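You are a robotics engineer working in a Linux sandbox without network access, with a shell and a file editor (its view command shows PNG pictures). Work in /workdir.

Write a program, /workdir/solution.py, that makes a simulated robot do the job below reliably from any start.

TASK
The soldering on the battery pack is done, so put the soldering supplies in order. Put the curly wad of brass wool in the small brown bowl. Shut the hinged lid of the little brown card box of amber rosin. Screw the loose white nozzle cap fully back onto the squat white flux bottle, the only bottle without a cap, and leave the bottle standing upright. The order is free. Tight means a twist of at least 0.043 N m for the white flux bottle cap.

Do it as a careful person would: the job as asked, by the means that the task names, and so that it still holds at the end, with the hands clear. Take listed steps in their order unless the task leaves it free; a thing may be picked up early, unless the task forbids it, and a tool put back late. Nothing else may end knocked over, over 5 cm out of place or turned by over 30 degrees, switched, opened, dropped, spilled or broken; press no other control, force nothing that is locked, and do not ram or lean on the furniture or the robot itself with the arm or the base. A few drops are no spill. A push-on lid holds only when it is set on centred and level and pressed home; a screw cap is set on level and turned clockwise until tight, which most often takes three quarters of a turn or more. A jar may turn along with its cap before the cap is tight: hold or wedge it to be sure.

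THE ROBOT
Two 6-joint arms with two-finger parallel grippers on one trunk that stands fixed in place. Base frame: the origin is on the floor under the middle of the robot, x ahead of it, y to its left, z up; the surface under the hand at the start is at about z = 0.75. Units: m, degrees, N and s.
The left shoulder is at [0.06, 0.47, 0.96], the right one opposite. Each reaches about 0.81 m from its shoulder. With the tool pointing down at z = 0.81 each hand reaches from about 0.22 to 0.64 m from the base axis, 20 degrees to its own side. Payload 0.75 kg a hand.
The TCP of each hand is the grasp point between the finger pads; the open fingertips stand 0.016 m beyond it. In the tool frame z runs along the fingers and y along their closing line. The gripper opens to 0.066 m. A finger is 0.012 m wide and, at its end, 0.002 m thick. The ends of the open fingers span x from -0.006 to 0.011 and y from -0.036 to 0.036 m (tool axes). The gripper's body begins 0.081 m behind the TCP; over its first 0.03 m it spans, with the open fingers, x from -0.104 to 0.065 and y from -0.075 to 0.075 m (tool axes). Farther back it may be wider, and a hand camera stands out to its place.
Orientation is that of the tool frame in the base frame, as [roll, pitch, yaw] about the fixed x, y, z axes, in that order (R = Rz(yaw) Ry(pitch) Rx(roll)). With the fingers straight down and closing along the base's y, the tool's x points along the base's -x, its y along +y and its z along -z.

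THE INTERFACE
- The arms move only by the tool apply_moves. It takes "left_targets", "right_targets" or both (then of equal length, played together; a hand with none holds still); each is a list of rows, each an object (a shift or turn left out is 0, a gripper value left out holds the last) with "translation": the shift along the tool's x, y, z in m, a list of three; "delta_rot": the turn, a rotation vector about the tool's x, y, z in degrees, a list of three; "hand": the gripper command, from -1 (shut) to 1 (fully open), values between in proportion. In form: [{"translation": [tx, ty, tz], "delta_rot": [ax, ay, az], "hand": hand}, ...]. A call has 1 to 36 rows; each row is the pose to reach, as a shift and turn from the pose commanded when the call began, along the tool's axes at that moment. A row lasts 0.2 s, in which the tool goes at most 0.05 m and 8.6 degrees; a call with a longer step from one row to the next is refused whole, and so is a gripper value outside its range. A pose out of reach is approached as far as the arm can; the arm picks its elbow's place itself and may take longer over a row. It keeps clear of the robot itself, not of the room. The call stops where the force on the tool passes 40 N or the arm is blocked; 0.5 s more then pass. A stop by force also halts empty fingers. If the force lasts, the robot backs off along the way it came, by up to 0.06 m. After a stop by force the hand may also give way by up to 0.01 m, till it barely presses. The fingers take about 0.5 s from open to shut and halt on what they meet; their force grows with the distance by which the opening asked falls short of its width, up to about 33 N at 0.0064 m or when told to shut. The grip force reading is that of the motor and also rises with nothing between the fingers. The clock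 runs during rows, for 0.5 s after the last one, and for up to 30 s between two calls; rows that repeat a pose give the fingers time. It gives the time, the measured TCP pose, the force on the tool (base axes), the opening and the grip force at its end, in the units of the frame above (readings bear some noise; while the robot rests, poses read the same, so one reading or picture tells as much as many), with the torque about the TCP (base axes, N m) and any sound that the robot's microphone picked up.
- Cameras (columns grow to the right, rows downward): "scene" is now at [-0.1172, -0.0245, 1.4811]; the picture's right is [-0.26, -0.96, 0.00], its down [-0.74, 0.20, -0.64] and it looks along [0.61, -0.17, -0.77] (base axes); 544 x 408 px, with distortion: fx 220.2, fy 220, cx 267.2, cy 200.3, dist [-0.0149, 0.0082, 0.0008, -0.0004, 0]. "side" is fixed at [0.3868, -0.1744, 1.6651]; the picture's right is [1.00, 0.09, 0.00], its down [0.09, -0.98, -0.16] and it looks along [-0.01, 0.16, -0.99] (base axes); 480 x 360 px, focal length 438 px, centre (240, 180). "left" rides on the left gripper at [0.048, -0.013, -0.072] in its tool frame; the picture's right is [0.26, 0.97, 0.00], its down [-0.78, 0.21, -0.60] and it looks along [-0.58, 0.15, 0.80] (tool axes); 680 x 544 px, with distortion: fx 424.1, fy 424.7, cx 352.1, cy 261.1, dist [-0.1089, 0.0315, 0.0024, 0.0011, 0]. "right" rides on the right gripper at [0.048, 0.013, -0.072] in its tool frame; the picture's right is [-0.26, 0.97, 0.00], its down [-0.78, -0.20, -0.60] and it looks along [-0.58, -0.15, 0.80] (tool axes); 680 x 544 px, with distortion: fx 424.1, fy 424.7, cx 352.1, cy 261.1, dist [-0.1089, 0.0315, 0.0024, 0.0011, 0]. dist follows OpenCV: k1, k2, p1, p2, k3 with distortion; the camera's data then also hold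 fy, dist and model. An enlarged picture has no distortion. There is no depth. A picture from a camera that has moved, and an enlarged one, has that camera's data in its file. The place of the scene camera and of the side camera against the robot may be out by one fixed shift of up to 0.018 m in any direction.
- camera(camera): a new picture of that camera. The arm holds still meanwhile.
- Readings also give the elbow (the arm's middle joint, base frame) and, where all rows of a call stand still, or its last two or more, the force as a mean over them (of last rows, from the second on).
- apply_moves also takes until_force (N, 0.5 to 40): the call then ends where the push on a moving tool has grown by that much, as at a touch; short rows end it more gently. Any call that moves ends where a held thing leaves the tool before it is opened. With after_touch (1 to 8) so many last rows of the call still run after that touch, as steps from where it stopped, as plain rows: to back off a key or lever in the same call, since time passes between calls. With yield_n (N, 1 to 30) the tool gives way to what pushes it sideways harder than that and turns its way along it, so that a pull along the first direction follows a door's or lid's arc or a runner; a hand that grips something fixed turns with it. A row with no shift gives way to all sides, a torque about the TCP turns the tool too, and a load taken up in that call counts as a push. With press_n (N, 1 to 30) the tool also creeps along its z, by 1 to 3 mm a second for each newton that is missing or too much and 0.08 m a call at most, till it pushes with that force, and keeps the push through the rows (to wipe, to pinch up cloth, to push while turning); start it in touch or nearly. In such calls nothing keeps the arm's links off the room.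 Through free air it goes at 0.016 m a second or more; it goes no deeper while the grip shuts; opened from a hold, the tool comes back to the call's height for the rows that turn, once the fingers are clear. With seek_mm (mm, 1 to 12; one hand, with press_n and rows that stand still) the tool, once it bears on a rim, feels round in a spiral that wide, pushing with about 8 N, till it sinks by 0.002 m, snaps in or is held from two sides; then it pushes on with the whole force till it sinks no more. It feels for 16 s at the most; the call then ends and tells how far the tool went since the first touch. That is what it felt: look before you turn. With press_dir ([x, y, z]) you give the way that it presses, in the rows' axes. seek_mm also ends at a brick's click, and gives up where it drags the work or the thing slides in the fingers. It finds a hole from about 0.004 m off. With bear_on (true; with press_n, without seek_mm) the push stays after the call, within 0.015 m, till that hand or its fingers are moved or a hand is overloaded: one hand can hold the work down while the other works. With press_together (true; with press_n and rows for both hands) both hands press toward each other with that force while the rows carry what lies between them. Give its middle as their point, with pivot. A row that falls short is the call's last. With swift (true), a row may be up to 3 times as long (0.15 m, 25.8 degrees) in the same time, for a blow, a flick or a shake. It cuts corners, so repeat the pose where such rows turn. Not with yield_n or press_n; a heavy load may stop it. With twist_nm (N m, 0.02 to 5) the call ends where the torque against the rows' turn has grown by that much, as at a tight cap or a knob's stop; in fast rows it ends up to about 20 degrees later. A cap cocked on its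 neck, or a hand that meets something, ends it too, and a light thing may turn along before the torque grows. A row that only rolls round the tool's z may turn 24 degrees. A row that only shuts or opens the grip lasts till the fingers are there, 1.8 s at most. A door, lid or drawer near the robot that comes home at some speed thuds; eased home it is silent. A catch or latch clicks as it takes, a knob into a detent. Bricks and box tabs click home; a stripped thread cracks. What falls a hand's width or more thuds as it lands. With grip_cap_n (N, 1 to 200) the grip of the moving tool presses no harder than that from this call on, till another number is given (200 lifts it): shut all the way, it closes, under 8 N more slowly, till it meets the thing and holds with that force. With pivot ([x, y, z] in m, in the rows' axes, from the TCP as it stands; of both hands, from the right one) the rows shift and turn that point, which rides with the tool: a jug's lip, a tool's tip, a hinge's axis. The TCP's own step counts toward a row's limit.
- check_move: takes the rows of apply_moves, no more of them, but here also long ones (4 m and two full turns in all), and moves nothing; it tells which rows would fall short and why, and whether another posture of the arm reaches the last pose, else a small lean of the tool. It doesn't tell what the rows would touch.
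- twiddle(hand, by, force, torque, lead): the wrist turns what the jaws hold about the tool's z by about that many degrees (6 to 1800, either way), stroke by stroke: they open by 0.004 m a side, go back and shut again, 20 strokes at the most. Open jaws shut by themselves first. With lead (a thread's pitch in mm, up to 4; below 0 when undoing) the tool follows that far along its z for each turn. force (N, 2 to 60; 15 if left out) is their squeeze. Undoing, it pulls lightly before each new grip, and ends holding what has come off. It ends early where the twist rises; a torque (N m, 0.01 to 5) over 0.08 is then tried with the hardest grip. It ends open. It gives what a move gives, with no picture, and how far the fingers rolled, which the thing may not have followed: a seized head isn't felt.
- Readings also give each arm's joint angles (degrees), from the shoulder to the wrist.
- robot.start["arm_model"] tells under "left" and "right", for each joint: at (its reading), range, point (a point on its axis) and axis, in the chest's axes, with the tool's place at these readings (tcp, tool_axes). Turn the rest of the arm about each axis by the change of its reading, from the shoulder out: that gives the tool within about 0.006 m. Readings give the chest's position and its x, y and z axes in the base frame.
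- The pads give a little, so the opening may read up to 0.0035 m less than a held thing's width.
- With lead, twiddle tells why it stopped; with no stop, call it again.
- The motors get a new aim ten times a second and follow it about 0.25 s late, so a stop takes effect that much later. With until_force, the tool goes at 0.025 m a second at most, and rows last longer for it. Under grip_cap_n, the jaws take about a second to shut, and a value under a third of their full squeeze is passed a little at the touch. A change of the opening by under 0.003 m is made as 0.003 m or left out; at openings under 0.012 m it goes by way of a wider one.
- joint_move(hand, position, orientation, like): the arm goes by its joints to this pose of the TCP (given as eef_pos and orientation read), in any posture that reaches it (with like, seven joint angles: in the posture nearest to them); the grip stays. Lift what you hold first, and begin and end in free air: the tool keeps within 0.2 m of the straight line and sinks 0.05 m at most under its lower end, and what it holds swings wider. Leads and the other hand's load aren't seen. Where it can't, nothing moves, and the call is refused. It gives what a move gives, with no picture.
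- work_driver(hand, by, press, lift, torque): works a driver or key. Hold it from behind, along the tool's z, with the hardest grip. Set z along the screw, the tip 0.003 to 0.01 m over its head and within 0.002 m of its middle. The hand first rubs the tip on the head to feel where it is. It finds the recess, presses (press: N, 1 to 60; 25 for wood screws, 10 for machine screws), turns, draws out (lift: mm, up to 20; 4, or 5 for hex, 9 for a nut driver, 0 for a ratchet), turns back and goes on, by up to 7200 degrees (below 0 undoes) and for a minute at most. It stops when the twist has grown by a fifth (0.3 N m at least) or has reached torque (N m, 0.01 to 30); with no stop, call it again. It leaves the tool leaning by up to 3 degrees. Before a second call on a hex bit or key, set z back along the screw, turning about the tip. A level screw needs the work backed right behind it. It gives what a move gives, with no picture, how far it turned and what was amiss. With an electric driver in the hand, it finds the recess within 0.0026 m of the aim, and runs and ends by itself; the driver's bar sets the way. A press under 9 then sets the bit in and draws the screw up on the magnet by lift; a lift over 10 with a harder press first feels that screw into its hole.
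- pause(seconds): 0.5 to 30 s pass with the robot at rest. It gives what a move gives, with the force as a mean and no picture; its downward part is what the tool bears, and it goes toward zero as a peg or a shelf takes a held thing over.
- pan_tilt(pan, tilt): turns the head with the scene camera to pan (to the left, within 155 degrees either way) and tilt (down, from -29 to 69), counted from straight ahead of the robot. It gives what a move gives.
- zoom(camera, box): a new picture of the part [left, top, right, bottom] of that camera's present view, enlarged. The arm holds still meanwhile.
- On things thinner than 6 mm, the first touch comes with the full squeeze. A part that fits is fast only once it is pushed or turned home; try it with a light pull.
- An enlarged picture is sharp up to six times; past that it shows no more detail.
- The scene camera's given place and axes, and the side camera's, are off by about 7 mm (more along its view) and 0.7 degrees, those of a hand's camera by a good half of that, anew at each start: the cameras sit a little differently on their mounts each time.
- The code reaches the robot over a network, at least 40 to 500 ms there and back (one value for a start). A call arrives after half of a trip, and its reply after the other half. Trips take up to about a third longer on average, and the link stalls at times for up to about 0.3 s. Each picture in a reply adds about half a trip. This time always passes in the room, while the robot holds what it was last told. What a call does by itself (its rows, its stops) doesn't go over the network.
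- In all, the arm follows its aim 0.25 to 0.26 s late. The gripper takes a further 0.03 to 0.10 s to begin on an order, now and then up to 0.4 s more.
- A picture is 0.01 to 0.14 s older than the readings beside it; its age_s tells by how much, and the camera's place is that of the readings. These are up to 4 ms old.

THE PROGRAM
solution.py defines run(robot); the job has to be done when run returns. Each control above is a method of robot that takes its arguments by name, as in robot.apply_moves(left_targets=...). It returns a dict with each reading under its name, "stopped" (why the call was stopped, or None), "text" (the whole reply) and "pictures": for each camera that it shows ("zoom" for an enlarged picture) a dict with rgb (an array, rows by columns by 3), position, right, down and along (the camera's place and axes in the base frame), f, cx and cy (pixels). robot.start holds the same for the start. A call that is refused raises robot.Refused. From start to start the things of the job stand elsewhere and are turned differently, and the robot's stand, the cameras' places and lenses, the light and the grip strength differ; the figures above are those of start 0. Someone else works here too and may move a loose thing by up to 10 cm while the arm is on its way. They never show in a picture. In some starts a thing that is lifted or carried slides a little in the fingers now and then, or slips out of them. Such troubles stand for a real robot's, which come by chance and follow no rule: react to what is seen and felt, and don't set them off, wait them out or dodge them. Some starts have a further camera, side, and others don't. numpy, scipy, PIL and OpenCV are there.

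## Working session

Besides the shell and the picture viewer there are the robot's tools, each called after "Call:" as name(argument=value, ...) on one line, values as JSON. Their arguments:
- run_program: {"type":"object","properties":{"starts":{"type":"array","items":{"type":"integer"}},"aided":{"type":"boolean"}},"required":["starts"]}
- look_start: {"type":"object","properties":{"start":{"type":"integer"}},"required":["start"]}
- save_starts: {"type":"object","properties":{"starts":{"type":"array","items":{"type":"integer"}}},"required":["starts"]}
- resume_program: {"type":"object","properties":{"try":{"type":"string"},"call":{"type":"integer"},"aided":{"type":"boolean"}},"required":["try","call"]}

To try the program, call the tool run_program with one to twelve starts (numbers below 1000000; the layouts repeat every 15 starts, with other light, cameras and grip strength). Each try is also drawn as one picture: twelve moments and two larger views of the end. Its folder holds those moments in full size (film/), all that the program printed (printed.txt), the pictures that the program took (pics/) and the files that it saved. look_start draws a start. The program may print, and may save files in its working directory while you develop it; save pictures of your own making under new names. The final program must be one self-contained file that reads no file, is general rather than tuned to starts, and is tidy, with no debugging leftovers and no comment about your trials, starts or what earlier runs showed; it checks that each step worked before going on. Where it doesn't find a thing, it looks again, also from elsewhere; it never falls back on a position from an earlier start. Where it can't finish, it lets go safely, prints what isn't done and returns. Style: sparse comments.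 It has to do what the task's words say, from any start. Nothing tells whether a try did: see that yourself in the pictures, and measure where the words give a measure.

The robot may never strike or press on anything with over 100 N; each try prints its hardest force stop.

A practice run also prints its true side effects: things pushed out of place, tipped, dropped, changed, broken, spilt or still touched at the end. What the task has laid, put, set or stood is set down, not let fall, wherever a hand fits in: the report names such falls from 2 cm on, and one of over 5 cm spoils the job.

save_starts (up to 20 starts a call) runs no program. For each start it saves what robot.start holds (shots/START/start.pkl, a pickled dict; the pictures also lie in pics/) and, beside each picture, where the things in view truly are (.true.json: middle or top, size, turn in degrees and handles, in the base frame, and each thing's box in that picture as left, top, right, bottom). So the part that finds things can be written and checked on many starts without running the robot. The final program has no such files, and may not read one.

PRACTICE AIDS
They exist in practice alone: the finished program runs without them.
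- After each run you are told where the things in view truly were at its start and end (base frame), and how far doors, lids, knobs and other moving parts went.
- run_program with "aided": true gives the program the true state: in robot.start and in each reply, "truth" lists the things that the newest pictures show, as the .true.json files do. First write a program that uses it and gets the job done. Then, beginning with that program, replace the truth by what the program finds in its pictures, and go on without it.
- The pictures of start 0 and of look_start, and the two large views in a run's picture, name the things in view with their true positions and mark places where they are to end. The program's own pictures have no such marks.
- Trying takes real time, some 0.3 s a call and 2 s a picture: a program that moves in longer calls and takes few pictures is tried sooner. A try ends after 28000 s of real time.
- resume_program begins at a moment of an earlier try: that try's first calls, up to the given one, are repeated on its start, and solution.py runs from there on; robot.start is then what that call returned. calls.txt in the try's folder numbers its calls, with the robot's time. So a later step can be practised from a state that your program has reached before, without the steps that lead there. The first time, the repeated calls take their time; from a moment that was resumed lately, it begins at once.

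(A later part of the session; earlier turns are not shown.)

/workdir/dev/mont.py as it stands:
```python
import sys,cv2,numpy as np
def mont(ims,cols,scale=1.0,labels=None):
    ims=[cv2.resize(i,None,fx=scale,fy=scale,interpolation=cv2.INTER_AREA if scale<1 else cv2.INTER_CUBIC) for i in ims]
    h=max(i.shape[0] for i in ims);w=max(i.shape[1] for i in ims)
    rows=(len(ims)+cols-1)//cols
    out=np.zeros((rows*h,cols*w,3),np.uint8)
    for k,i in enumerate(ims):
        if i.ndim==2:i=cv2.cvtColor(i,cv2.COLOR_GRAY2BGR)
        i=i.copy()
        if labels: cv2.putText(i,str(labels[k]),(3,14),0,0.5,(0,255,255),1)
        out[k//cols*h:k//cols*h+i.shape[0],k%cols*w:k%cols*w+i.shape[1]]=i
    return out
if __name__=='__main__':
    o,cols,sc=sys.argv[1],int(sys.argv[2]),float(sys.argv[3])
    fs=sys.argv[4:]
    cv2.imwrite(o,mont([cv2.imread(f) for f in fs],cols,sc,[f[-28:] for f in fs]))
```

```bash
cd /workdir && cat src/a_core.py src/c_find.py
```

```text
"""Tidy the soldering supplies: wool into the bowl, rosin box shut, flux bottle capped."""
from contextlib import suppress
from dataclasses import dataclass
from itertools import product

import cv2
import numpy as np
from scipy.spatial.transform import Rotation

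MM = 1e-3
DEG = np.pi / 180
TABLE = 0.75
X, Y, Z = np.eye(3)
JAW = 0.066
TIP = 0.016
TIGHT = 0.043

# Turned bodies as (radius, height) profiles.
BOTTLE = np.array([(21, 0), (24.6, 3.5), (24.7, 45.4), (19.4, 53.8), (8.1, 57.3), (8.1, 70)]) * MM
CAP = np.array([(10.62, 0), (10.62, 12.8), (4.8, 12.8), (1.55, 35.8)]) * MM
NECK, SEATED, HOME = 0.07, 0.063, 0.059  # heights of the cap's rim on the bottle
# Half the rosin box across and along its hinge, and its height.
BOX = np.array([13.6, 23.4, 14.3]) * MM
# The wool from above as a chain of discs (x, y, radius), along and across its length.
WOOL = np.array([(-37.5, 0.5, 4.5), (-33.5, -6, 7.5), (-21, -3, 7), (-10, 4, 9.5), (4.5, 6.5, 11.5),
                 (18.5, 1, 12.5), (24.5, -8, 10.5)]) * MM


class Trouble(Exception):
    """A step did not work out."""


def unit(v):
    v = np.asarray(v, float)
    return v / np.maximum(np.linalg.norm(v, axis=-1, keepdims=True), 1e-12)


def norm(v):
    return np.linalg.norm(v, axis=-1)


def turn(v):
    return cv2.Rodrigues(np.asarray(v, float))[0]


def turn_of(R):
    return Rotation.from_matrix(R).as_rotvec()


def angle(a, b):
    return np.arccos(np.clip(unit(a) @ unit(b), -1, 1))


def align(a, b):
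    """The least rotation that takes direction a to b."""
    return turn(unit(np.cross(a, b) + 1e-9 * Y) * angle(a, b))


def heading(a):
    return np.array([np.cos(a), np.sin(a), 0.0])


def level(p, z=0.0):
    return np.array([p[0], p[1], z])


def sample(img, uv):
    return cv2.remap(img, uv.astype(np.float32), None, cv2.INTER_LINEAR, borderMode=cv2.BORDER_REPLICATE)


def blur(img, sigma):
    return cv2.GaussianBlur(img, (0, 0), sigma)


def grid(half, step):
    k = np.arange(-round(half / step), round(half / step) + 1) * step
    return np.stack(np.meshgrid(k, k, [0]), -1)[:, :, 0]


def capped(rim):
    return np.vstack([BOTTLE[:-1], (BOTTLE[-1, 0], rim), CAP + (0, rim)])


class View:
    """A picture with its camera; R holds the camera's right, down and along as columns."""

    def __init__(self, pic):
        self.rgb = blur(pic["rgb"].astype(np.float32), 0.7)
        self.white = self.rgb.min(2)
        self.clear = np.ones(self.white.shape, np.uint8)
        self.p = np.array(pic["position"], float)
        self.R = Rotation.from_matrix(np.array([pic["right"], pic["down"], pic["along"]]).T).as_matrix()
        self.K = np.array([[pic["f"], 0, pic["cx"]], [0, pic.get("fy", pic["f"]), pic["cy"]], [0, 0, 1.0]])
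        self.dist = np.array(pic.get("dist", np.zeros(5)), float)

    def project(self, P):
        q = (np.asarray(P) - self.p) @ self.R
        z = np.maximum(q[..., 2], 1e-4)
        x, y = q[..., 0] / z, q[..., 1] / z
        k1, k2, p1, p2 = self.dist[:4]
        r2 = np.minimum(x * x + y * y, 2)
        g = 1 + k1 * r2 + k2 * r2 * r2 + np.clip(2 * p1 * y + 2 * p2 * x, -0.02, 0.02)
        return np.stack([(x * g + p2 * r2) * self.K[0, 0] + self.K[0, 2],
                         (y * g + p1 * r2) * self.K[1, 1] + self.K[1, 2]], -1)

    def rays(self, uv):
        uv = np.asarray(uv, float).reshape(-1, 1, 2)
        n = cv2.undistortPointsIter(uv, self.K, self.dist, None, None, (3, 20, 1e-8))[:, 0]
        return unit(np.c_[n, np.ones(len(n))]) @ self.R.T

    def on_plane(self, uv, z):
        d = self.rays(uv)
        return self.p + d * ((z - self.p[2]) / np.minimum(d[:, 2:], -1e-3))

    def pixel(self, P):
        """The size of one pixel at P."""
        return norm(P - self.p) / self.K[0, 0]

    def pick(self, img, uv):
        h, w = self.white.shape
        return img[np.clip(uv[..., 1] + 0.5, 0, h - 1).astype(int), np.clip(uv[..., 0] + 0.5, 0, w - 1).astype(int)]

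    def from_above(self, centre, radius, z):
        """The plane at height z in 1 mm cells: their places, colours and whether they are seen."""
        P = grid(radius, MM) + level(centre, z)
        uv = self.project(P)
        return P, sample(self.rgb, uv), self.sees(uv)

    def cover(self, P):
        """The pixels behind the convex hull of some points."""
        hull = cv2.convexHull(np.round(self.project(P)).astype(np.int32))
        return cv2.fillConvexPoly(np.zeros_like(self.clear), hull, 1)

    def hide(self, P):
        self.clear &= 1 - cv2.dilate(self.cover(P), np.ones((7, 7), np.uint8))

    def sees(self, uv):
        h, w = self.white.shape
        return (uv > 2).all(-1) & (uv < (w - 3, h - 3)).all(-1) & (self.pick(self.clear, uv) > 0)


def misses(profile, eye, rays):
    """Which rays from the eye pass a turned body by, in the body's frame."""
    slope = rays[:, :2] / np.where(abs(rays[:, 2:]) < 1e-6, 1e-6, rays[:, 2:])
    free = np.ones(len(rays), bool)
    for (r0, z0), (r1, z1) in zip(profile, profile[1:]):
        if z1 > z0:
            a, b, dr = eye[:2] + slope * (z0 - eye[2]), slope * (z1 - z0), r1 - r0
            nearest = np.clip((r0 * dr - (a * b).sum(1)) / np.maximum((b * b).sum(1) - dr * dr, 1e-14), 0, 1)
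            free &= (norm(a) > r0) & (norm(a + b) > r1) & (norm(a + b * nearest[:, None]) > r0 + dr * nearest)
    return free


def outline(profile, p, R, eye, step):
    """Points and outward normals of a turned body's silhouette."""
    e = (eye - p) @ R
    facing = np.arctan2(e[1], e[0])
    P, T = [], []
    for r, z in profile:
        a = facing + np.linspace(0, 2 * np.pi, max(8, int(2 * np.pi * r / step)), endpoint=False)
        P.append(np.c_[r * np.cos(a), r * np.sin(a), z + 0 * a])
        T.append(np.c_[-np.sin(a), np.cos(a), 0 * a])
    for (r0, z0), (r1, z1) in zip(profile, profile[1:]):
        k = (r0 + (r1 - r0) * (e[2] - z0) / max(z1 - z0, 1e-9)) / max(norm(e[:2]), 1e-9)
        if abs(k) < 1:
            for a in (facing + np.arccos(k), facing - np.arccos(k)):
                A, B = r0 * heading(a) + z0 * Z, r1 * heading(a) + z1 * Z
                n = max(1, int(norm(np.cross(B - A, unit(A - e))) / step))
                P.append(A + (np.arange(n)[:, None] + 0.5) / n * (B - A))
                T.append(np.tile(B - A, (n, 1)))
    P = np.vstack(P)
    N = unit(np.cross(np.vstack(T), P - e))
    ahead, behind = misses(profile, e, P + 5e-5 * N - e), misses(profile, e, P - 5e-5 * N - e)
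    N[behind] *= -1
    return P[ahead ^ behind] @ R.T + p, N[ahead ^ behind] @ R.T


def find_edges(view, img, P, N, reach, contrast, either):
    """How many pixels out along N the image steps down (or either way), and where it does so clearly."""
    uv = view.project(P)
    n = unit(view.project(P + 1e-4 * N) - uv)
    s = np.arange(-reach - 3, reach + 3.01, 0.5)
    line = uv[:, None] + s[:, None] * n[:, None]
    val, seen = sample(img, line), view.sees(line)
    drop = np.atleast_3d(val[:, :-4] - val[:, 4:])
    drop = (abs(drop) if either else drop).max(2) * seen[:, :-4] * seen[:, 4:]
    s, i, near = s[2:-2], np.arange(len(P)), np.arange(-3, 4)
    k = np.argmax((drop * np.exp(-0.5 * (s / reach) ** 2))[:, 3:-3], 1) + 3
    peak = drop[i, k]
    w = np.maximum(drop[i[:, None], k[:, None] + near] - 0.4 * peak[:, None], 0) + 1e-9
    return s[k] + 0.5 * (w @ near) / w.sum(1), peak > contrast


@dataclass
class Fit:
    p: np.ndarray
    R: np.ndarray
    support: float = 0.0
    shown: float = 0.0
    cov: np.ndarray = None

    @property
    def axis(self):
        return self.R[:, 2]

    @property
    def score(self):
        return self.support * min(1, self.shown / 0.5)


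def fit_edges(model, p0, R0, sigma, reach, axes=np.eye(3), either=0, contrast=9):
    """Fit a pose so that the edges which model(p, R) lists lie on those of the pictures.

    sigma is the expected error of the first guess: shifts along, then turns about, the given axes.
    Edges are bright inside; once the search is no wider than either, dark ones count as well.
    """
    S = np.kron(np.eye(2), axes) / np.asarray(sigma)
    prior = S @ S.T
    p, R = np.array(p0, float), R0
    for r in np.round(np.r_[np.geomspace(reach, 2.5, 6), 2.5]):
        J, off, found, seen = [], [], [], []
        for view, img, P, N in model(p, R):
            o, ok = find_edges(view, img, P, N, r, contrast, r <= either)
            uv = view.project(P)
            gain = norm(view.project(P + 1e-4 * N) - uv) / 1e-4
            J.append(np.c_[N, np.cross(P - p, N)] * gain[:, None])
            off.append(o)
            found.append(ok)
            seen.append(view.sees(uv))
        J, off, found, seen = map(np.concatenate, (J, off, found, seen))
        x, d = np.r_[p - p0, turn_of(R @ R0.T)], np.zeros(6)
        for spread in (r / 2, r / 3, r / 4, r / 5):
            w = found / (1 + ((off - J @ d) / spread) ** 2) / (r / 3) ** 2
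            info = J.T @ (J * w[:, None]) + prior
            d = np.linalg.solve(info, J.T @ (w * off) - prior @ x)
        p, R = p + d[:3], turn(d[3:]) @ R
    good = found & seen & (abs(off - J @ d) < 0.8)
    return Fit(p, R, good.sum() / max(seen.sum(), 1), seen.mean(), np.linalg.inv(info))


def fit_body(view, profile, p, R, sigma, reach=8, axes=np.eye(3), either=3):
    step = max(0.5 * MM, 2 * view.pixel(p))
    return fit_edges(lambda a, B: [(view, view.white, *outline(profile, a, B, view.p, step))],
                     p, R, sigma, reach, axes, either)


def spot_body(view, profile, centre, radius, R):
    """The likeliest place for a turned body in each cell near centre, with its contrast."""
    size = profile[:, 0].max()
    step, cell = size / 4, 0.04
    fine, found = grid(cell / 2, step).reshape(-1, 3), []
    for c in centre + grid(radius, cell).reshape(-1, 3):
        if norm(c - centre) > radius + cell / 2 or not view.sees(view.project(c + fine + size * Z)).any():
            continue
        P, N = outline(profile, c, R, view.p, size / 3.5)
        inner, outer = (view.project(P + side * 0.7 * step * N + fine[:, None]) for side in (-1, 1))
        a, b = view.pick(view.white, inner), view.pick(view.white, outer)
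        seen = view.sees(inner) & view.sees(outer)
        step_down = np.clip((a - b) / (0.4 * a + 15), -0.5, 1) * np.clip((a - 50) / 50, 0, 1)
        score = (step_down * seen).sum(1) / np.maximum(seen.sum(1), 0.6 * len(P) + 1)
        found.append((score.max(), c + fine[score.argmax()]))
    return found


def find_body(view, profile, centre, radius, axes, sigma):
    """The best fit near centre of a turned body whose axis is near one of those given."""
    places = [(score, p, align(Z, axis)) for axis in axes
              for score, p in spot_body(view, profile, centre, radius, align(Z, axis)) if score > 0.25]
    fits = [fit_body(view, profile, p, R, sigma, np.clip(profile[1, 0] / 3 / view.pixel(p), 4, 25))
            for _, p, R in sorted(places, key=lambda f: -f[0])[:3 + len(axes)]]
    return max((f for f in fits if f.score > 0.7), key=lambda f: f.score, default=None)


def find_standing(view, profile, centre, radius, loose):
    sigma = np.r_[0.02, 0.02, loose * MM, loose * 0.6 * DEG, loose * 0.6 * DEG, 0.01]
    return find_body(view, profile, level(centre, TABLE), radius, [Z], sigma)


def find_lying(view, profile, centre, radius):
    return find_body(view, profile, level(centre, TABLE + profile[1, 0]), radius,
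                     [heading(a * DEG) for a in range(0, 360, 20)], [0.02, 0.02, MM, 0.01, 0.01, 0.3])


def lid_point(opening, along, clear=0.0):
    """A point at a distance from the hinge and clear of the lid's outer face, in the box's frame."""
    c, s = np.cos(opening), np.sin(opening)
    return np.array([BOX[0] - along * c + clear * s, 0, BOX[2] + along * s + clear * c])


def patches(mask, trim):
    count, labels = cv2.connectedComponents(cv2.morphologyEx(
        mask.astype(np.uint8), cv2.MORPH_OPEN, cv2.getStructuringElement(cv2.MORPH_ELLIPSE, (trim, trim))))
    return [labels == k for k in range(1, count)]


def tint(view, p):
    """For each pixel, how much redder it is than the bench around p."""
    r, g, _ = cv2.split(view.rgb + 1)
    return r / g / np.median(view.pick(r / g, view.project(p + grid(0.07, 0.005))))


def lid_shown(view, box):
    """The card-brown area that shows where the raised lid of the box would be."""
    def cover(*section):
        return view.cover(np.array([a + side * BOX[1] * Y for a in section for side in (-1, 1)]) @ box.R.T + box.p)

    lid = cover(lid_point(0, 0), lid_point(115 * DEG, 2 * BOX[0]))
    body = cover(*((BOX + 2 * MM) * (x, 0, z) for x in (-1, 1) for z in (0, 1)))
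    return (tint(view, box.p)[lid & view.clear > body] > 1.04).sum() * view.pixel(box.p) ** 2


def find_open_box(view, centre, radius):
    """An amber rectangle of the rosin's size with a lid along one side, which becomes its +x side."""
    P, rgb, seen = view.from_above(centre, radius + 0.03, TABLE + BOX[2] - MM)
    r, g, b = cv2.split(blur(rgb, 1))
    amber = (r - b > 70) & (g > 0.45 * r) & (g < r) | (r > 0.95 * view.rgb[..., 0].max()) & (r - b > 25)
    found = []
    for patch in patches(amber & seen & (r > 0.8 * cv2.dilate(r * amber, np.ones((21, 21)))), 9):
        middle, sides, degrees = cv2.minAreaRect(P[patch][:, :2].astype(np.float32))
        if 0.016 < min(sides) < 0.031 and 0.033 < max(sides) < 0.052 and patch.sum() * MM ** 2 > 0.8 * np.prod(sides):
            yaw = degrees + 90 * (sides[0] > sides[1])
            a, b = (Fit(level(middle, TABLE), turn((yaw + flip) * DEG * Z)) for flip in (0, 180))
            lead = lid_shown(view, a) - lid_shown(view, b)
            found += [(lead, a), (-lead, b)]
    lead, box = max(found, key=lambda f: f[0], default=(0, None))
    return box if lead > 170 * MM ** 2 else None


def label_shown(view, box):
    """Whether the white label on the outside of the lid covers the box."""
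    top = view.project(box.p + (grid(0.7, 0.1) + Z) * BOX @ box.R.T)
    r, _, b = np.median(view.pick(view.rgb, top), (0, 1))
    bench = np.median(view.pick(view.white, view.project(box.p + grid(0.045, 0.003))))
    dbg('label', float(b / r), float(min(r, b) / bench))
    return b > 0.62 * r and min(r, b) > 1.6 * bench


def brassiness(rgb, seen):
    """How yellow each cell is, and how much it is both yellow and finely curled."""
    grey, soft = rgb.mean(2), blur(rgb, 1.5)
    curl = blur(np.minimum(abs(grey - cv2.medianBlur(grey, 5)) / (blur(grey, 3) + 10), 0.3), 2.5)
    yellow = (soft[..., 1] - soft[..., 2] - 0.5 * abs(soft[..., 0] - 1.1 * soft[..., 1])) / (soft.mean(2) + 10)
    yellow = (yellow - np.median(yellow[seen])) * seen
    return yellow, np.sqrt(curl * np.clip(yellow, 0, 0.17))


def find_bowl(view, centre, radius):
    """The middle of a ring of the bowl's size that is red-brown within and not without."""
    P, rgb, seen = view.from_above(centre, radius + 0.06, TABLE + 0.027)
    if not seen.any():
        return None
    r, g, b = cv2.split(blur(rgb, 1))
    red = (r - g) / (r + g + 20)
    brown = np.clip((red - np.percentile(red[seen], 30)) / 0.1, 0, 1) * (red < 0.36) * (g - b < 1.1 * (r - g))
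    seen &= (brown > 0.5) | (blur(brassiness(rgb, seen)[1], 2) < 0.09)
    distance = norm(grid(0.055, MM))
    shares = []
    for near, far in ((0.036, 0.045), (0.046, 0.055)):
        ring = (distance > near) & (distance < far)
        total, shown = (cv2.filter2D(a.astype(np.float32), -1, ring / ring.sum()) for a in (brown * seen, seen))
        shares.append(total / np.maximum(shown, 0.35 if radius < 0.05 else 0.6))
    score = (shares[0] - shares[1]) * (norm(P - level(centre, TABLE + 0.027)) < radius)
    dbg('bowl', float(score.max()), P.reshape(-1, 3)[score.argmax()])
    return level(P.reshape(-1, 3)[score.argmax()], TABLE) if score.max() > 0.45 else None


def unlike_wool(P, patch):
    """How unevenly the patch's edge follows the outline of the wool, either side up."""
    middle, axes = P[patch][:, :2].mean(0), np.linalg.eigh(np.cov(P[patch][:, :2].T))[1][:, ::-1]
    edge = (P[patch > cv2.erode(patch.astype(np.uint8), None)][:, None, :2] - middle) @ axes
    discs = np.linspace(WOOL[:-1], WOOL[1:], 5).reshape(-1, 3)
    return min((norm(edge * flip - discs[:, :2]) - discs[:, 2]).min(1).std() for flip in product((1, -1), repeat=2))


def find_wool(view, centre, radius, z):
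    """The points that the wool covers."""
    P, rgb, seen = view.from_above(centre, radius + 0.045, z)
    if not seen.any():
        return None
    yellow, brass = brassiness(rgb, seen)
    masks = [brass > max(share * blur(brass, 5).max(), 0.03) for share in (0.62, 0.72, 0.82)]
    masks += [yellow > least for least in (0.08, 0.11, 0.14, 0.17, 0.2)]
    rim = cv2.dilate(1 - seen.astype(np.uint8), np.ones((5, 5)), borderValue=1) > 0
    best, points = 0.045, None
    for patch in (patch for mask in masks for patch in patches(mask, 7)):
        if 850 < patch.sum() < 2900 and (patch & rim).sum() < 25:
            score = np.percentile(brass[patch], 80) - 20 * unlike_wool(P, patch)
            if score > best:
                best, points = score, P[patch]
    dbg('wool', float(best * 10))
    return points


def free_room(view, centre, radius):
    """Places on the table, and how far each is from anything that lies there."""
    P, rgb, seen = view.from_above(centre, radius, TABLE)
    plain = blur(np.log(cv2.medianBlur(rgb.astype(np.uint8), 7) + 15.0), 1.5)
    slope = np.hypot(*np.gradient(plain, axis=(0, 1))).max(2)
    return P, cv2.distanceTransform((seen & (slope < 0.06)).astype(np.uint8), cv2.DIST_L2, 5) * MM
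```

```bash
cd /workdir && cat src/b_arm.py; cat dev/f1.py; cat dev/x_common.py; cat dev/final.py
```

```text
class Arm:
    """One arm, steered in joint space to make up for its friction and its joints' offsets."""

    # A joint rests while its aim is within DRAG of its angle plus SAG; it lands within SCATTER.
    SAG = np.array([0, -1.65, -0.4, 0, -0.1, 0]) * DEG
    DRAG = np.array([0.17, 1.27, 0.58, 0.2, 0.33, 0.2]) * DEG
    STIFFNESS = np.array([40, 178, 170, 50, 25, 10])
    SCATTER = np.array([0.05, 0.15, 0.2, 0.15, 0.2, 0.15]) * DEG

    def __init__(self, robot, side):
        self.robot, self.side = robot, side
        start = robot.start
        model = start["arm_model"][side]
        self.used = [i for i, a in enumerate(model["axis"]) if any(a)]
        self.zero = np.radians(model["at"])[self.used]
        self.limits = np.radians(model["range"])[self.used]
        self.points = np.array(model["point"])[self.used] + start["chest position"]
        self.axes = unit(np.array(model["axis"])[self.used])
        self.shoulder = self.points[1]
        self.home = self.read_pose(start)
        self.offset = np.zeros(7)  # six joints, then the height of the stand
        self.mount = None
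        self.read(start)
        shift = np.c_[self.forward(self.q)[2][:3], np.zeros(3)] / (4 * MM)
        self.doubt = np.linalg.inv(np.diag(np.r_[np.r_[2, 1.5, 2, 4, 3, 4] * DEG, 3 * MM] ** -2) + shift.T @ shift)
        self.aim = self.q.copy()
        self.adrift = True
        self.taught = False

    def read_pose(self, reply):
        return (np.array(reply[self.side + "_eef_pos"]),
                Rotation.from_euler("xyz", reply[self.side + "_orientation"], degrees=True).as_matrix())

    def read(self, reply):
        self.reply = reply
        self.width = reply[self.side + "_grip_width"]
        q = np.radians(reply[self.side + "_joint angles"])[self.used]
        p, R = self.read_pose(reply)
        a, B, J = self.forward(q)
        w = np.r_[[5.0] * 3, [1.0] * 3]
        J, e = J * w[:, None], np.r_[p - a, turn_of(R @ B.T)] * w
        self.q = q + np.linalg.solve(J.T @ J + 0.01 * np.eye(6), J.T @ e)

    def forward(self, q):
        R, t, axes, points = np.eye(3), np.zeros(3), [], []
        for a, c, d in zip(self.axes, self.points, q - self.zero):
            axes.append(R @ a)
            points.append(R @ c + t)
            R = R @ turn(a * d)
            t = points[-1] - R @ c
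        p = R @ self.home[0] + t
        return p, R @ self.home[1], np.vstack([np.cross(axes, p - np.array(points)).T, np.array(axes).T])

    def pose(self, q=None):
        p, R, _ = self.forward((self.q if q is None else q) + self.offset[:6])
        return p + self.offset[6] * Z, R

    def solve(self, p, R, q=None):
        """The joint readings at which the tool truly has this pose, or None."""
        q = (self.q if q is None else q) + self.offset[:6]
        for _ in range(25):
            a, B, J = self.forward(q)
            e = np.r_[p - self.offset[6] * Z - a, turn_of(R @ B.T)]
            if abs(e).max() < 2e-5:
                return q - self.offset[:6]
            d = np.linalg.solve(J.T @ J + 1e-5 * np.eye(6), J.T @ e)
            q = q + d / max(1, abs(d).max() / 0.4)
        return None

    def posture(self, p, R):
        """Like solve, but from afar: elbow up, wrist bent forward."""
        u = self.outward(p - 0.2 * R[:, 2])
        q = np.r_[np.arctan2(u[1], u[0]), np.radians([35, 80, 0, 50, 0])]
        B = self.pose(q)[1]
        q[5] = turn_of(B.T @ align(R[:, 2], B[:, 2]) @ R)[2]
        q = self.solve(p, R, q)
        if q is not None and q[4] + self.offset[4] < 0:
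            q = self.solve(p, R, q + (0, 0, 0, np.pi, -2 * (q[4] + self.offset[4]), np.pi))
        if q is None:
            raise Trouble("a pose is out of reach")
        return (q + np.pi) % (2 * np.pi) - np.pi

    def outward(self, p):
        return unit(level(p - self.shoulder))

    def facing(self, p, tilt=0, swing=0, roll=0):
        """Fingers down over p, leaning outward by tilt degrees, the camera on the near side at no roll."""
        u = turn(swing * DEG * Z) @ self.outward(p)
        side = np.cross(Z, u)
        return turn(-tilt * DEG * side) @ np.column_stack([-u, side, -Z]) @ turn(roll * DEG * Z)

    def play(self, aims, width=None, **options):
        """Send joint aims as rows of tool poses."""
        steps, last = [], self.aim
        for q in aims:
            (a, A), (b, B) = self.forward(last)[:2], self.forward(q)[:2]
            n = int(max(norm(b - a) / 0.04, max(norm(turn_of(B @ A.T)), *abs(q - last)) / (8 * DEG))) + 1
            steps += [last + (q - last) * k / n for k in range(1, n + 1)]
            last = q
        for i in range(0, len(steps), 21):
            a, A, _ = self.forward(self.aim)
            rows = []
            for q in steps[i:i + 21]:
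                b, B, _ = self.forward(q)
                rows.append({"translation": ((b - a) @ A).tolist(), "delta_rot": (turn_of(A.T @ B) / DEG).tolist()})
                if width is not None:
                    rows[-1]["hand"] = float(np.clip(2 * width / JAW - 1, -1, 1))
            reply = self.robot.apply_moves(**{self.side + "_targets": rows}, **options)
            self.read(reply)
            self.aim = q
            if reply["stopped"] or "out of reach" in reply["text"]:
                self.aim, self.adrift = self.q.copy(), True
                return reply["stopped"] or "out of reach"
        return None

    def lead(self, step):
        return self.SAG + self.DRAG * np.tanh(step / (0.05 * DEG))

    def bearing(self, force):
        """The leads with which the tool presses down with that force."""
        return self.lead(np.eye(6)[1]) - self.forward(self.q)[2][2] * force / self.STIFFNESS

    def track(self, path, **options):
        """Follow a joint path, each aim leading its joint by what friction asks."""
        return self.play(path + self.lead(np.diff([self.q, *path], axis=0)), **options)

    def line(self, poses, step, q=None):
        q = self.q if q is None else q
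        (a, A), path = self.pose(q), []
        for b, B in poses:
            spin = turn_of(B @ A.T)
            n = int(max(norm(b - a), norm(spin) * 0.15) / step) + 1
            for k in range(1, n + 1):
                q = self.solve(a + (b - a) * k / n, turn(spin * k / n) @ A, q)
                if q is None:
                    raise Trouble("the way is out of reach")
                path.append(q)
            a, A = b, B
        return path

    def move(self, *poses, step=0.015, **options):
        return self.track(self.line(poses, step), **options)

    def settle(self, p, R, tolerance=1.0 * MM, tries=8):
        """Nudge as few joints as will do until the fingertips are where this pose has them."""
        weight = np.r_[1, 1, 0.4, np.r_[0.3, 0.3, 0.1] * MM / DEG]
        extra = np.zeros(6)
        for left in range(tries, -1, -1):
            a, A = self.pose()
            miss = np.r_[p + TIP * R[:, 2] - a - TIP * A[:, 2], turn_of(R @ A.T)] * weight
            if norm(miss) < tolerance or not left:
                return norm(miss)
            J = self.forward(self.q + self.offset[:6])[2]
            J[:3] += np.cross(J[3:].T, TIP * A[:, 2]).T
            J *= weight[:, None]
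            options = []
            for used in list(product((0, 1), repeat=6))[1:]:
                step = np.linalg.lstsq(J * used, miss, rcond=None)[0]
                options.append((norm(miss - J @ step) ** 2 + 0.5 * ((J * used * self.SCATTER) ** 2).sum(), step))
            step = min(options, key=lambda o: o[0])[1]
            goal, moving = self.q + step, abs(step) > 1e-6
            self.play([goal + self.lead(step) + extra])
            extra += 0.4 * moving * np.clip(goal - self.q, -0.3 * DEG, 0.3 * DEG)

    def jump(self, q):
        """Go to a posture through free air; this also pins down the aim that rows count from."""
        p, R, _ = self.forward(q)
        like = np.zeros(7)
        like[self.used] = q / DEG
        reply = self.robot.joint_move(hand=self.side, position=p.tolist(), like=like.tolist(),
                                      orientation=Rotation.from_matrix(R).as_euler("xyz", degrees=True).tolist())
        self.read(reply)
        self.adrift = bool(reply["stopped"])
        self.aim = self.q.copy() if self.adrift else q

    def grip(self, width, force=200):
        self.play([self.q + self.SAG])
        return self.play([self.aim], width=width, grip_cap_n=force)

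    def look(self):
        view = View(self.robot.camera(camera=self.side)["pictures"][self.side])
        if self.mount:
            view.p, view.R = self.mount
            for hull in finger_hulls(self.width):
                view.hide(hull)
            self.place(view)
        return view

    def place(self, view):
        p, R = self.pose()
        view.p, view.R = p + R @ self.mount[0], R @ self.mount[1]

    def find_mount(self):
        """Find where the camera sits on the hand from the fingers' outline at two openings."""
        shots = []
        for width in (0.036, JAW):
            self.grip(width)
            view = self.look()
            shots.append((view, self.width))
        p, R = self.read_pose(self.reply)
        eye, axes = (view.p - p) @ R, R.T @ view.R
        for view, _ in shots:
            view.p, view.R = eye, axes

        def model(a, B):
            return [(v, -v.white, *finger_edges(w, a, B, eye)) for v, w in shots]

        fit = fit_edges(model, np.zeros(3), np.eye(3), [5 * MM] * 3 + [0.1 * DEG] * 3, 60)
        fit = fit_edges(model, fit.p, fit.R, [5 * MM] * 3 + [0.5 * DEG] * 3, 12)
        if fit.score > 0.7:
            self.mount = ((eye - fit.p) @ fit.R, fit.R.T @ axes)
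        return fit

    def learn(self, fit):
        """Correct the joint offsets so that a thing standing on the table comes out upright on it."""
        p, _, J = self.forward(self.q + self.offset[:6])
        H = np.c_[np.vstack([J[2] + np.cross(J[3:].T, fit.p - p)[:, 2], J[3], J[4]]), X]
        miss = np.r_[TABLE - fit.p[2], np.cross(fit.axis, Z)[:2]]
        noise = fit.cov[2:5, 2:5] + np.diag([0.6 * MM, 0.2 * DEG, 0.2 * DEG]) ** 2
        self.doubt += np.diag(np.r_[0, 0.03, 0.05, 0.1, 0.1, 0.1, 0.02] * DEG) ** 2
        gain = self.doubt @ H.T @ np.linalg.inv(H @ self.doubt @ H.T + noise)
        self.offset += gain @ miss
        self.doubt -= gain @ H @ self.doubt
        self.taught = True


def finger_edges(width, p, R, eye):
    """Points and outward normals on the straight edges that outline both fingers."""
    edges = [((-2.2, 0.2, 14.2), (-18.7, 4.8, -30.8), -X, 30),
             ((0.1, 0, 16), (6.6, 0, 16), -Y, 8),
             ((8.5, 2.6, 14.7), (12.9, 12.3, -7.4), X + Z, 30)]
    P, N = [], []
    for flip in ((1, 1, 1), (1, -1, 1)):
        for a, b, out, count in edges:
            a, b = (R @ ((np.array(c) * MM + width / 2 * Y) * flip) + p for c in (a, b))
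            n = unit(np.cross(b - a, a - eye))
            P.append(np.linspace(a, b, count))
            N.append(np.tile(n * np.sign(n @ R @ (out * flip)), (count, 1)))
    return np.vstack(P), np.vstack(N)


def hand_points(width):
    """Points over the outside of the fingers, then over the camera and the gripper's body."""
    edges = [((-2, 0, 16), (-20, 5, -34)), ((8, 0, 16), (19, 5, -34)), ((-2, 2.2, 16), (-18, 24, -34)),
             ((8, 2.2, 16), (19, 24, -34)), ((3, 2.2, 16), (0, 24, -34)), ((-18, 39, -35), (20, 39, -35))]
    finger = np.vstack([np.linspace(a, b, 8) for a, b in edges]) * MM + width / 2 * Y
    body = [*product((30, 48, 65), (-5, 13, 31), (-58,)), *product((-20, 20), range(-75, 76, 25), (-81,)),
            *product(range(-114, -30, 20), (-26, 0, 26), (-90,))]
    return np.vstack([finger, finger * (1, -1, 1)]), np.array(body) * MM


def finger_hulls(width):
    blade = [(-1.7, 0, 16), (8.4, 0, 16), (8.4, 2.2, 16), (-24.4, 6.2, -46), (18.6, 24, -34), (-18.4, 24, -34),
             (-32.4, 8.5, -68), (23.6, 8, -50), (1.6, 24, -60)]
    root = [(x, y, z) for x in (-18.4, 20.1) for y, z in ((20, -30), (32, -31), (39, -37), (40, -50), (20, -55))]
    return [(np.array(part) * MM + width / 2 * Y) * flip for part in (blade, root)
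            for flip in ((1, 1, 1), (1, -1, 1))]




_gauge=Job.gauge_cap;_N_DROP=[0]
def _g2(self,R):
    _gauge(self,R)
    if _N_DROP[0]<2:
        _N_DROP[0]+=1
        a=np.random.default_rng(int(self.arm.q[0]*1e6)).uniform(0,6.3)
        self.go(self.holding_at(self.at["bottle"] + ABOVE + 0.022*heading(a), R), step=0.01)
        self.arm.grip(.035);self.held=None;raise Trouble('injected drop')
Job.gauge_cap=_g2
Job.shut_box=lambda s:None

_N={'bottle':'white flux bottle','cap':'white flux bottle cap','wool':'brass wool wad','bowl':'brown scrap bowl','box':'rosin box','lid':'rosin box lid'}
def T(n): 
    t=_REC.truth.get(_N.get(n,n))
    return t and [t[k] for k in ('centre','yaw','tilt','now') if k in t]
def st(arm,tag):
    r=arm.reply;s=arm.side
    dbg(tag,'p',arm.pose()[0]/MM,'q5',arm.q[5]/DEG,'lead',(arm.aim-arm.q)/DEG,'F',r[s+'_ft_force'],'Mz',r[s+'_moment'][2],'w',str(r[s+'_grip_width']),r[s+'_gripper_force'],r['stopped'] or '',
        *[l for l in r['text'].split('\n') if not l.startswith(('t:','left_','right_','chest','head','right joints'))])
def save(job):
    _pickle.dump(({k:v for k,v in job.arm.__dict__.items() if k not in('robot','reply')},{k:(v.__dict__ if isinstance(v,Fit) else v) for k,v in job.__dict__.items() if k not in('robot','arm')}),open(f'state{len(_REC.log)-1}.pkl','wb'));dbg('saved')
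def restore(robot):
    import base64
    a,j=_pickle.loads(base64.b64decode(_STATE));job=Job.__new__(Job);job.arm=Arm.__new__(Arm);job.arm.__dict__.update(a);job.robot=job.arm.robot=robot
    job.__dict__.update({k:(Fit(**v) if isinstance(v,dict) and 'support' in v else v) for k,v in j.items()});job.arm.read(robot.start if 'right_eef_pos' in robot.start else robot.pause(seconds=.5));return job
def ss(arm):
    r=arm.reply
    dbg(int(arm.q[5]/DEG),arm.pose()[0]/MM,'ld',(arm.aim-arm.q)[[1,2,5]]/DEG,'Fz',r['right_ft_force'][2],'Mz',r['right_moment'][2],T('cap'),T('bottle'),*[l for l in r['text'].split('\n') if not l.startswith(('t:','left_','right_','chest','head','right joints'))])
import glob,re
s=''.join(open(f).read() for f in sorted(glob.glob('src/*.py')))
s=''.join(l for l in s.splitlines(True) if not re.match(r'\s*(dbg|st|ss|save)\(',l))
s=re.sub(r'\n{4,}','\n\n\n',s)
assert not re.search(r'\b(dbg|st|ss|save|T)\(',s)
open('solution.py','w').write(s);compile(s,'solution.py','exec');print(len(s.splitlines()),'lines; longest',max(map(len,s.splitlines())))
```

```bash
cd /workdir && for s in 120 122 134; do echo == $s; grep -nE "STEP|TROUBLE|lying|stand|clasp" runs/025_start$s/dbg.txt | cut -c1-190 | head -50; done
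```

```text
== 120
1:[0] STEP prepare
14:[19] STEP stow_wool
32:[34] clasp p [478.05 -51.13 768.7 ] q5 -2.7 lead [ 0.16 -1.61 -0.42 -0.06  0.07  0.19] F [10.4, 9.6, 0.3] Mz 0.03 w 0.0226 12.8 
47:[47] STEP <lambda>
49:[47] STEP cap_bottle
66:[62] clasp p [559.71 -37.33 797.28] q5 -0.68 lead [ 0.04 -1.71 -0.66 -0.04  0.32  0.24] F [13.5, 11.3, -0.2] Mz 0.02 w 0.048 11.9 
82:[85] clasp p [ 533.85 -118.71  767.62] q5 -162.18 lead [ 0.02 -1.61 -0.58 -0.05  0.16 -0.06] F [7.2, 5.4, 0.0] Mz -0.01 w 0.0203 12.2 
96:[103] clasp p [ 524.6  -164.93  768.68] q5 -74.98 lead [-0.01 -1.62 -0.44  0.24 -0.05 -0.  ] F [6.8, 4.2, 0.2] Mz -0.05 w 0.0203 11.7 
98:[112] TROUBLE injected drop
100:[116] STEP cap_bottle
149:[188] lying 0.84 [-0.58  0.81 -0.01]
150:[188] sight lying cap 0.22 [ 415.42 -245.37  759.95] [ -84.58 -145.37] None
154:[195] sight lying cap 0.03 False False None
155:[195] sight lying cap 0.13 False False None
157:[198] lying 0.77 [-0.73  0.69  0.01]
158:[198] sight lying cap 0.22 [ 416.41 -245.68  760.88] [ 0.99 -0.3 ] None
160:[202] sight lying cap 0.03 False False None
161:[202] sight lying cap 0.13 False False None
163:[205] lying 0.83 [-0.72  0.69  0.01]
164:[205] sight lying cap 0.22 [ 416.8  -245.71  760.87] [ 0.39 -0.04] None
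166:[209] sight lying cap 0.03 False False None
167:[209] sight lying cap 0.13 False False None
169:[212] lying 0.82 [-0.72  0.69  0.01]
170:[212] sight lying cap 0.22 [ 416.73 -245.55  760.93] [-0.08  0.16] None
172:[216] sight lying cap 0.03 False False None
173:[216] sight lying cap 0.13 False False None
175:[219] lying 0.82 [-0.73  0.69  0.01]
176:[219] sight lying cap 0.22 [ 416.9  -245.76  761.  ] [ 0.17 -0.21] None
178:[223] sight lying cap 0.03 False False None
179:[223] sight lying cap 0.13 False False None
181:[226] lying 0.83 [-0.72  0.69  0.01]
182:[226] sight lying cap 0.22 [ 416.82 -245.84  760.94] [-0.08 -0.08] None
184:[230] sight lying cap 0.03 False False None
185:[230] sight lying cap 0.13 False False None
187:[233] lying 0.82 [-0.72  0.69  0.01]
188:[233] sight lying cap 0.22 [ 416.66 -245.86  760.87] [-0.17 -0.02] None
189:[233] TROUBLE the lying cap could not be gripped
191:[237] STEP cap_bottle
238:[305] lying 0.82 [-0.72  0.69  0.01]
239:[305] sight lying cap 0.22 [ 415.31 -245.44  760.88] [-1.35  0.42] None
243:[311] sight lying cap 0.03 False False None
244:[311] sight lying cap 0.13 False False None
246:[314] lying 0.82 [-0.72  0.69  0.01]
247:[314] sight lying cap 0.22 [ 415.39 -245.91  760.92] [ 0.08 -0.48] None
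249:[317] sight lying cap 0.03 False False None
250:[317] sight lying cap 0.13 False False None
252:[320] lying 0.78 [-0.72  0.69  0.01]
253:[320] sight lying cap 0.22 [ 415.23 -245.65  760.89] [-0.16  0.26] None
255:[323] sight lying cap 0.03 False False None
256:[323] sight lying cap 0.13 False False None
== 122
1:[0] STEP prepare
14:[20] STEP stow_wool
29:[32] clasp p [ 430.59 -116.87  766.9 ] q5 -6.31 lead [-0.05 -1.51 -0.84 -0.12  0.19  0.01] F [12.2, 12.7, 0.0] Mz -0.01 w 0.0213 12.8 
44:[47] STEP <lambda>
46:[47] STEP cap_bottle
63:[64] clasp p [515.53 -99.73 797.61] q5 -2.43 lead [ 0.01 -1.63 -0.36 -0.   -0.16  0.01] F [-4.0, -3.4, -0.2] Mz 0.01 w 0.0471 12.6 
79:[84] clasp p [ 542.22 -169.14  772.42] q5 -1.59 lead [-0.02 -1.66  0.15 -0.   -0.55 -0.02] F [-10.0, -7.2, 0.2] Mz -0.03 w 0.0204 12.1 
93:[101] clasp p [ 501.45 -191.04  769.84] q5 -92.18 lead [ 0.06 -1.72  0.11 -0.12 -0.35  0.13] F [-0.1, 0.3, 0.4] Mz -0.04 w 0.0204 11.3 
95:[111] TROUBLE injected drop
97:[115] STEP cap_bottle
151:[196] clasp p [ 517.62 -146.91  797.28] q5 -2.54 lead [ 0.03 -1.66 -0.52 -0.15  0.03  0.4 ] F [2.9, 2.0, 0.8] Mz 0.06 w 0.048 12.3 
162:[210] lying 0.82 [ 0.31 -0.95 -0.01]
163:[210] sight lying cap 0.22 [391.76 -36.76 760.46] [-108.24   63.24] None
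167:[216] sight lying cap 0.03 False False None
168:[216] sight lying cap 0.13 False False None
170:[219] lying 0.73 [ 0.21 -0.98  0.  ]
171:[219] sight lying cap 0.22 [391.42 -39.24 760.83] [-0.34 -2.48] None
173:[222] sight lying cap 0.03 False False None
174:[222] sight lying cap 0.13 False False None
176:[225] lying 0.7 [ 0.21 -0.98  0.  ]
177:[225] sight lying cap 0.22 [391.3  -39.38 761.07] [-0.12 -0.15] None
179:[228] sight lying cap 0.03 False False None
180:[228] sight lying cap 0.13 False False None
182:[231] lying 0.74 [ 0.21 -0.98  0.  ]
183:[231] sight lying cap 0.22 [391.2  -39.16 760.98] [-0.1   0.23] None
185:[234] sight lying cap 0.03 False False None
186:[234] sight lying cap 0.13 False False None
188:[237] lying 0.74 [ 0.21 -0.98  0.  ]
189:[237] sight lying cap 0.22 [391.04 -38.83 760.81] [-0.16  0.32] None
191:[240] sight lying cap 0.03 False False None
192:[240] sight lying cap 0.13 False False None
194:[243] lying 0.74 [ 0.21 -0.98  0.  ]
195:[243] sight lying cap 0.22 [391.78 -39.09 760.84] [ 0.74 -0.26] None
197:[246] sight lying cap 0.03 False False None
198:[246] sight lying cap 0.13 False False None
200:[249] lying 0.75 [ 0.21 -0.98  0.  ]
201:[249] sight lying cap 0.22 [392.13 -39.57 760.73] [ 0.35 -0.48] None
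202:[249] TROUBLE the lying cap could not be gripped
204:[253] STEP cap_bottle
251:[323] lying 0.75 [ 0.21 -0.98  0.01]
252:[323] sight lying cap 0.22 [390.66 -39.93 760.81] [-1.47 -0.35] None
256:[329] sight lying cap 0.03 False False None
257:[329] sight lying cap 0.13 False False None
259:[332] lying 0.74 [ 0.2  -0.98  0.01]
260:[332] sight lying cap 0.22 [390.76 -39.62 760.89] [0.1 0.3] None
262:[335] sight lying cap 0.03 False False None
263:[335] sight lying cap 0.13 False False None
265:[338] lying 0.75 [ 0.2  -0.98  0.01]
266:[338] sight lying cap 0.22 [390.31 -39.2  760.91] [-0.44  0.42] None
268:[341] sight lying cap 0.03 False False None
== 134
1:[0] STEP prepare
14:[19] STEP stow_wool
29:[31] clasp p [ 498.7  -107.4   766.79] q5 63.79 lead [ 0.1  -1.41 -0.73  0.04  0.35  0.18] F [3.6, 3.8, 0.3] Mz -0.04 w 0.0212 15. 
44:[45] STEP <lambda>
46:[45] STEP cap_bottle
63:[61] clasp p [588.28 -51.08 792.51] q5 -1.1 lead [ 0.07 -1.64 -0.91  0.12 -0.   -0.28] F [-0.8, -0.3, -0.3] Mz 0. w 0.0476 14.9 
79:[84] clasp p [ 574.86 -122.23  769.16] q5 -27.12 lead [ 0.   -1.61 -0.41  0.1  -0.32  0.19] F [-11.7, -6.0, 0.5] Mz -0.04 w 0.0204 11.6 
93:[101] clasp p [ 552.8  -174.84  771.38] q5 -75.56 lead [-0.   -1.66 -0.02  0.08 -0.18 -0.03] F [7.9, 5.9, 0.3] Mz 0.03 w 0.0204 12. 
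95:[110] TROUBLE injected drop
97:[114] STEP cap_bottle
146:[186] sight lying cap 0.22 False False None
148:[190] lying 0.79 [0.51 0.86 0.  ]
149:[190] sight lying cap 0.22 [367.4  -64.8  760.82] [-132.6 -114.8] None
153:[197] sight lying cap 0.03 False False None
154:[197] sight lying cap 0.13 False False None
156:[200] sight lying cap 0.22 False False None
158:[204] sight lying cap 0.22 False False None
160:[207] sight lying cap 0.22 False False None
162:[211] sight lying cap 0.22 False False None
164:[215] lying 0.72 [-0.13 -0.99 -0.  ]
165:[215] sight lying cap 0.22 [372.41 -51.58 760.59] [-127.59  198.42] None
167:[218] sight lying cap 0.03 False False None
168:[218] sight lying cap 0.13 False False None
170:[221] sight lying cap 0.22 False False None
172:[224] sight lying cap 0.22 False False None
174:[227] sight lying cap 0.22 False False None
176:[231] lying 0.78 [0.52 0.86 0.  ]
177:[231] sight lying cap 0.22 [367.35 -64.77 760.8 ] [-132.65 -114.77] None
179:[235] sight lying cap 0.03 False False None
180:[235] sight lying cap 0.13 False False None
182:[238] sight lying cap 0.22 False False None
184:[241] sight lying cap 0.22 False False None
186:[244] sight lying cap 0.22 False False None
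188:[248] lying 0.72 [0.53 0.85 0.  ]
189:[248] sight lying cap 0.22 [367.5 -64.3 760.6] [-132.5 -114.3] None
191:[252] sight lying cap 0.03 False False None
192:[252] sight lying cap 0.13 False False None
194:[255] sight lying cap 0.22 False False None
196:[258] sight lying cap 0.22 False False None
198:[261] sight lying cap 0.22 False False None
200:[265] sight lying cap 0.22 False False None
202:[269] lying 0.77 [-0.12 -0.99 -0.  ]
203:[269] sight lying cap 0.22 [372.23 -51.76 760.69] [-127.77  198.24] None
205:[272] sight lying cap 0.03 False False None
206:[272] sight lying cap 0.13 False False None
208:[275] sight lying cap 0.22 False False None
210:[278] sight lying cap 0.22 False False None
212:[281] sight lying cap 0.22 False False None
214:[285] lying 0.74 [0.52 0.86 0.  ]
215:[285] sight lying cap 0.22 [367.55 -64.68 760.76] [-132.45 -114.68] None
```

```bash
cd /workdir && cat dev/lib.py dev/show.py dev/sum.py dev/build.sh; cat dev/logger.py
```

```text
import pickle,sys,time,glob
sys.path.insert(0,'dev')
from mont import mont
for _f in sorted(glob.glob('src/*.py')): exec(compile(open(_f).read(),_f,'exec'))
np.set_printoptions(precision=2,suppress=True,linewidth=200)
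def load(n=None):
    d=sorted(glob.glob(f'runs/*{n or ""}*'))[-1];return pickle.load(open(d+'/log.pkl','rb'))
class Fake:
    def __init__(s,L):s.start=L[0][2]
def pics(L,ids=None):
    o=[(i,list(r['pictures'].values())[0]['rgb'][...,::-1]) for i,(n,kw,r) in enumerate(L) if n in('camera','zoom') and 'pictures' in r and (ids is None or i in ids)]
    return [a[1] for a in o],[a[0] for a in o]
def views(n,ids=None):
    d=sorted(glob.glob(f'runs/*{n}'))[-1];L=pickle.load(open(d+'/log.pkl','rb'));V=pickle.load(open(d+'/views.pkl','rb'));tr={}
    for i,(nm,kw,r) in enumerate(L):
        for t in r.get('truth',[]):tr[t['name']]=t
        if i in V and V[i][4] and nm=='camera' and (ids is None or i in ids):
            pic=r['pictures']['right'];v=View(pic);v.p,v.R=V[i][4]
            for h in finger_hulls(V[i][2]):v.hide(h)
            v.p,v.R=V[i][:2];v.tool=V[i][3];v.bgr=pic['rgb'][...,::-1].copy();v.truth=dict(tr);v.tag=f"{d.split('/')[1].replace('_start','.')}:{i}";yield v
def draw(v,P,col=(0,255,0)):
    for u in v.project(P):cv2.circle(v.bgr,tuple(np.clip(u+.5,-9,999).astype(int).tolist()),0,col,-1)
def crop(v,c,half,size=200):
    u=v.project(c);h=half/v.pixel(c);k=size/2/h
    return cv2.warpAffine(v.bgr,np.array([[k,0,size/2-k*u[0]],[0,k,size/2-k*u[1]]]),(size,size))
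def runs(pat):return [d[5:] for d in sorted(glob.glob('runs/'+pat))]
dbg=lambda *a:None
exec(open('dev/lib.py').read())
L=load(sys.argv[1]);ids=[int(a) for a in sys.argv[4:]] or None
ims,ii=pics(L,ids);cv2.imwrite('view/a.png',mont(ims,int(sys.argv[2]),float(sys.argv[3]),ii))
import glob,sys,re
for d in sorted(glob.glob('runs/'+sys.argv[1])):
    t=open(d+'/dbg.txt').read().split('\n');o=[]
    for l in t:
        w=l.split()
        if len(w)<2:continue
        if w[1]=='clasp':o.append('c%d'%(float(w[w.index('w')+1])*1e3))
        if w[1]=='hold':m=re.match(r'.*?hold \[(.*?)\] \[(.*?)\] (\S+)',l);o.append('h%d/%s'%(float(m[1].split()[2]),m[3][1:]))
        if w[1]=='seat':o.append('S'+re.match(r'.*?seat \[(.*?)\]',l)[1].split()[2][:4])
        if w[1]=='label':o.append('L'+'/'.join(w[2:]))
        if w[1]=='lags':o.append('n%d'%len(l.split('[')[2].replace(']','').split()))
        if w[1]=='TROUBLE':o.append(w[0]+'<'+' '.join(w[2:])[-60:]+'>')
    print(d[5:],*o)
#!/bin/bash
# usage: build.sh parts...   (dev build with logger)
cat "$@" dev/logger.py > solution.py && python3 -m py_compile solution.py


import pickle as _pickle
class _Rec:
    def __init__(s, robot):
        s._r = robot; s.start = robot.start; s.Refused = robot.Refused; s.log = []; s.truth = {}
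        s._note('start', {}, robot.start)
    def _note(s, n, kw, rep):
        for t in rep.get('truth', []): s.truth[t['name']] = t
        s.log.append((n, kw, rep))
    def __getattr__(s, n):
        def f(**kw):
            try: rep = getattr(s._r, n)(**kw)
            except s.Refused as e:
                s.log.append((n, kw, {'refused': str(e)})); raise
            s._note(n, kw, rep); return rep
        return f
_run = run
_OUT = []
def dbg(*a):
    _OUT.append(f'[{len(_REC.log)-1}] ' + ' '.join(np.array2string(np.asarray(x), precision=2, suppress_small=True, max_line_width=200) if isinstance(x, (np.ndarray, float)) else str(x) for x in a))
_VIEWS = {}
_look = Arm.look
def _look2(self):
    v = _look(self); _VIEWS[len(_REC.log)-1] = (v.p.copy(), v.R.copy(), self.width, self.pose(), self.mount); return v
Arm.look = _look2
_place = Arm.place
def _place2(self, v):
    _place(self, v); _VIEWS[len(_REC.log)-1] = (v.p.copy(), v.R.copy(), self.width, self.pose(), self.mount)
Arm.place = _place2
def run(robot):
    global _REC
    _REC = _Rec(robot)
    try: _run(_REC)
    except Exception:
        import traceback; print(traceback.format_exc()[-700:])
    finally:
        _pickle.dump(_VIEWS, open('views.pkl', 'wb')); _pickle.dump(_REC.log, open('log.pkl', 'wb')); open('dbg.txt', 'w').write('\n'.join(_OUT)+'\n')
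```

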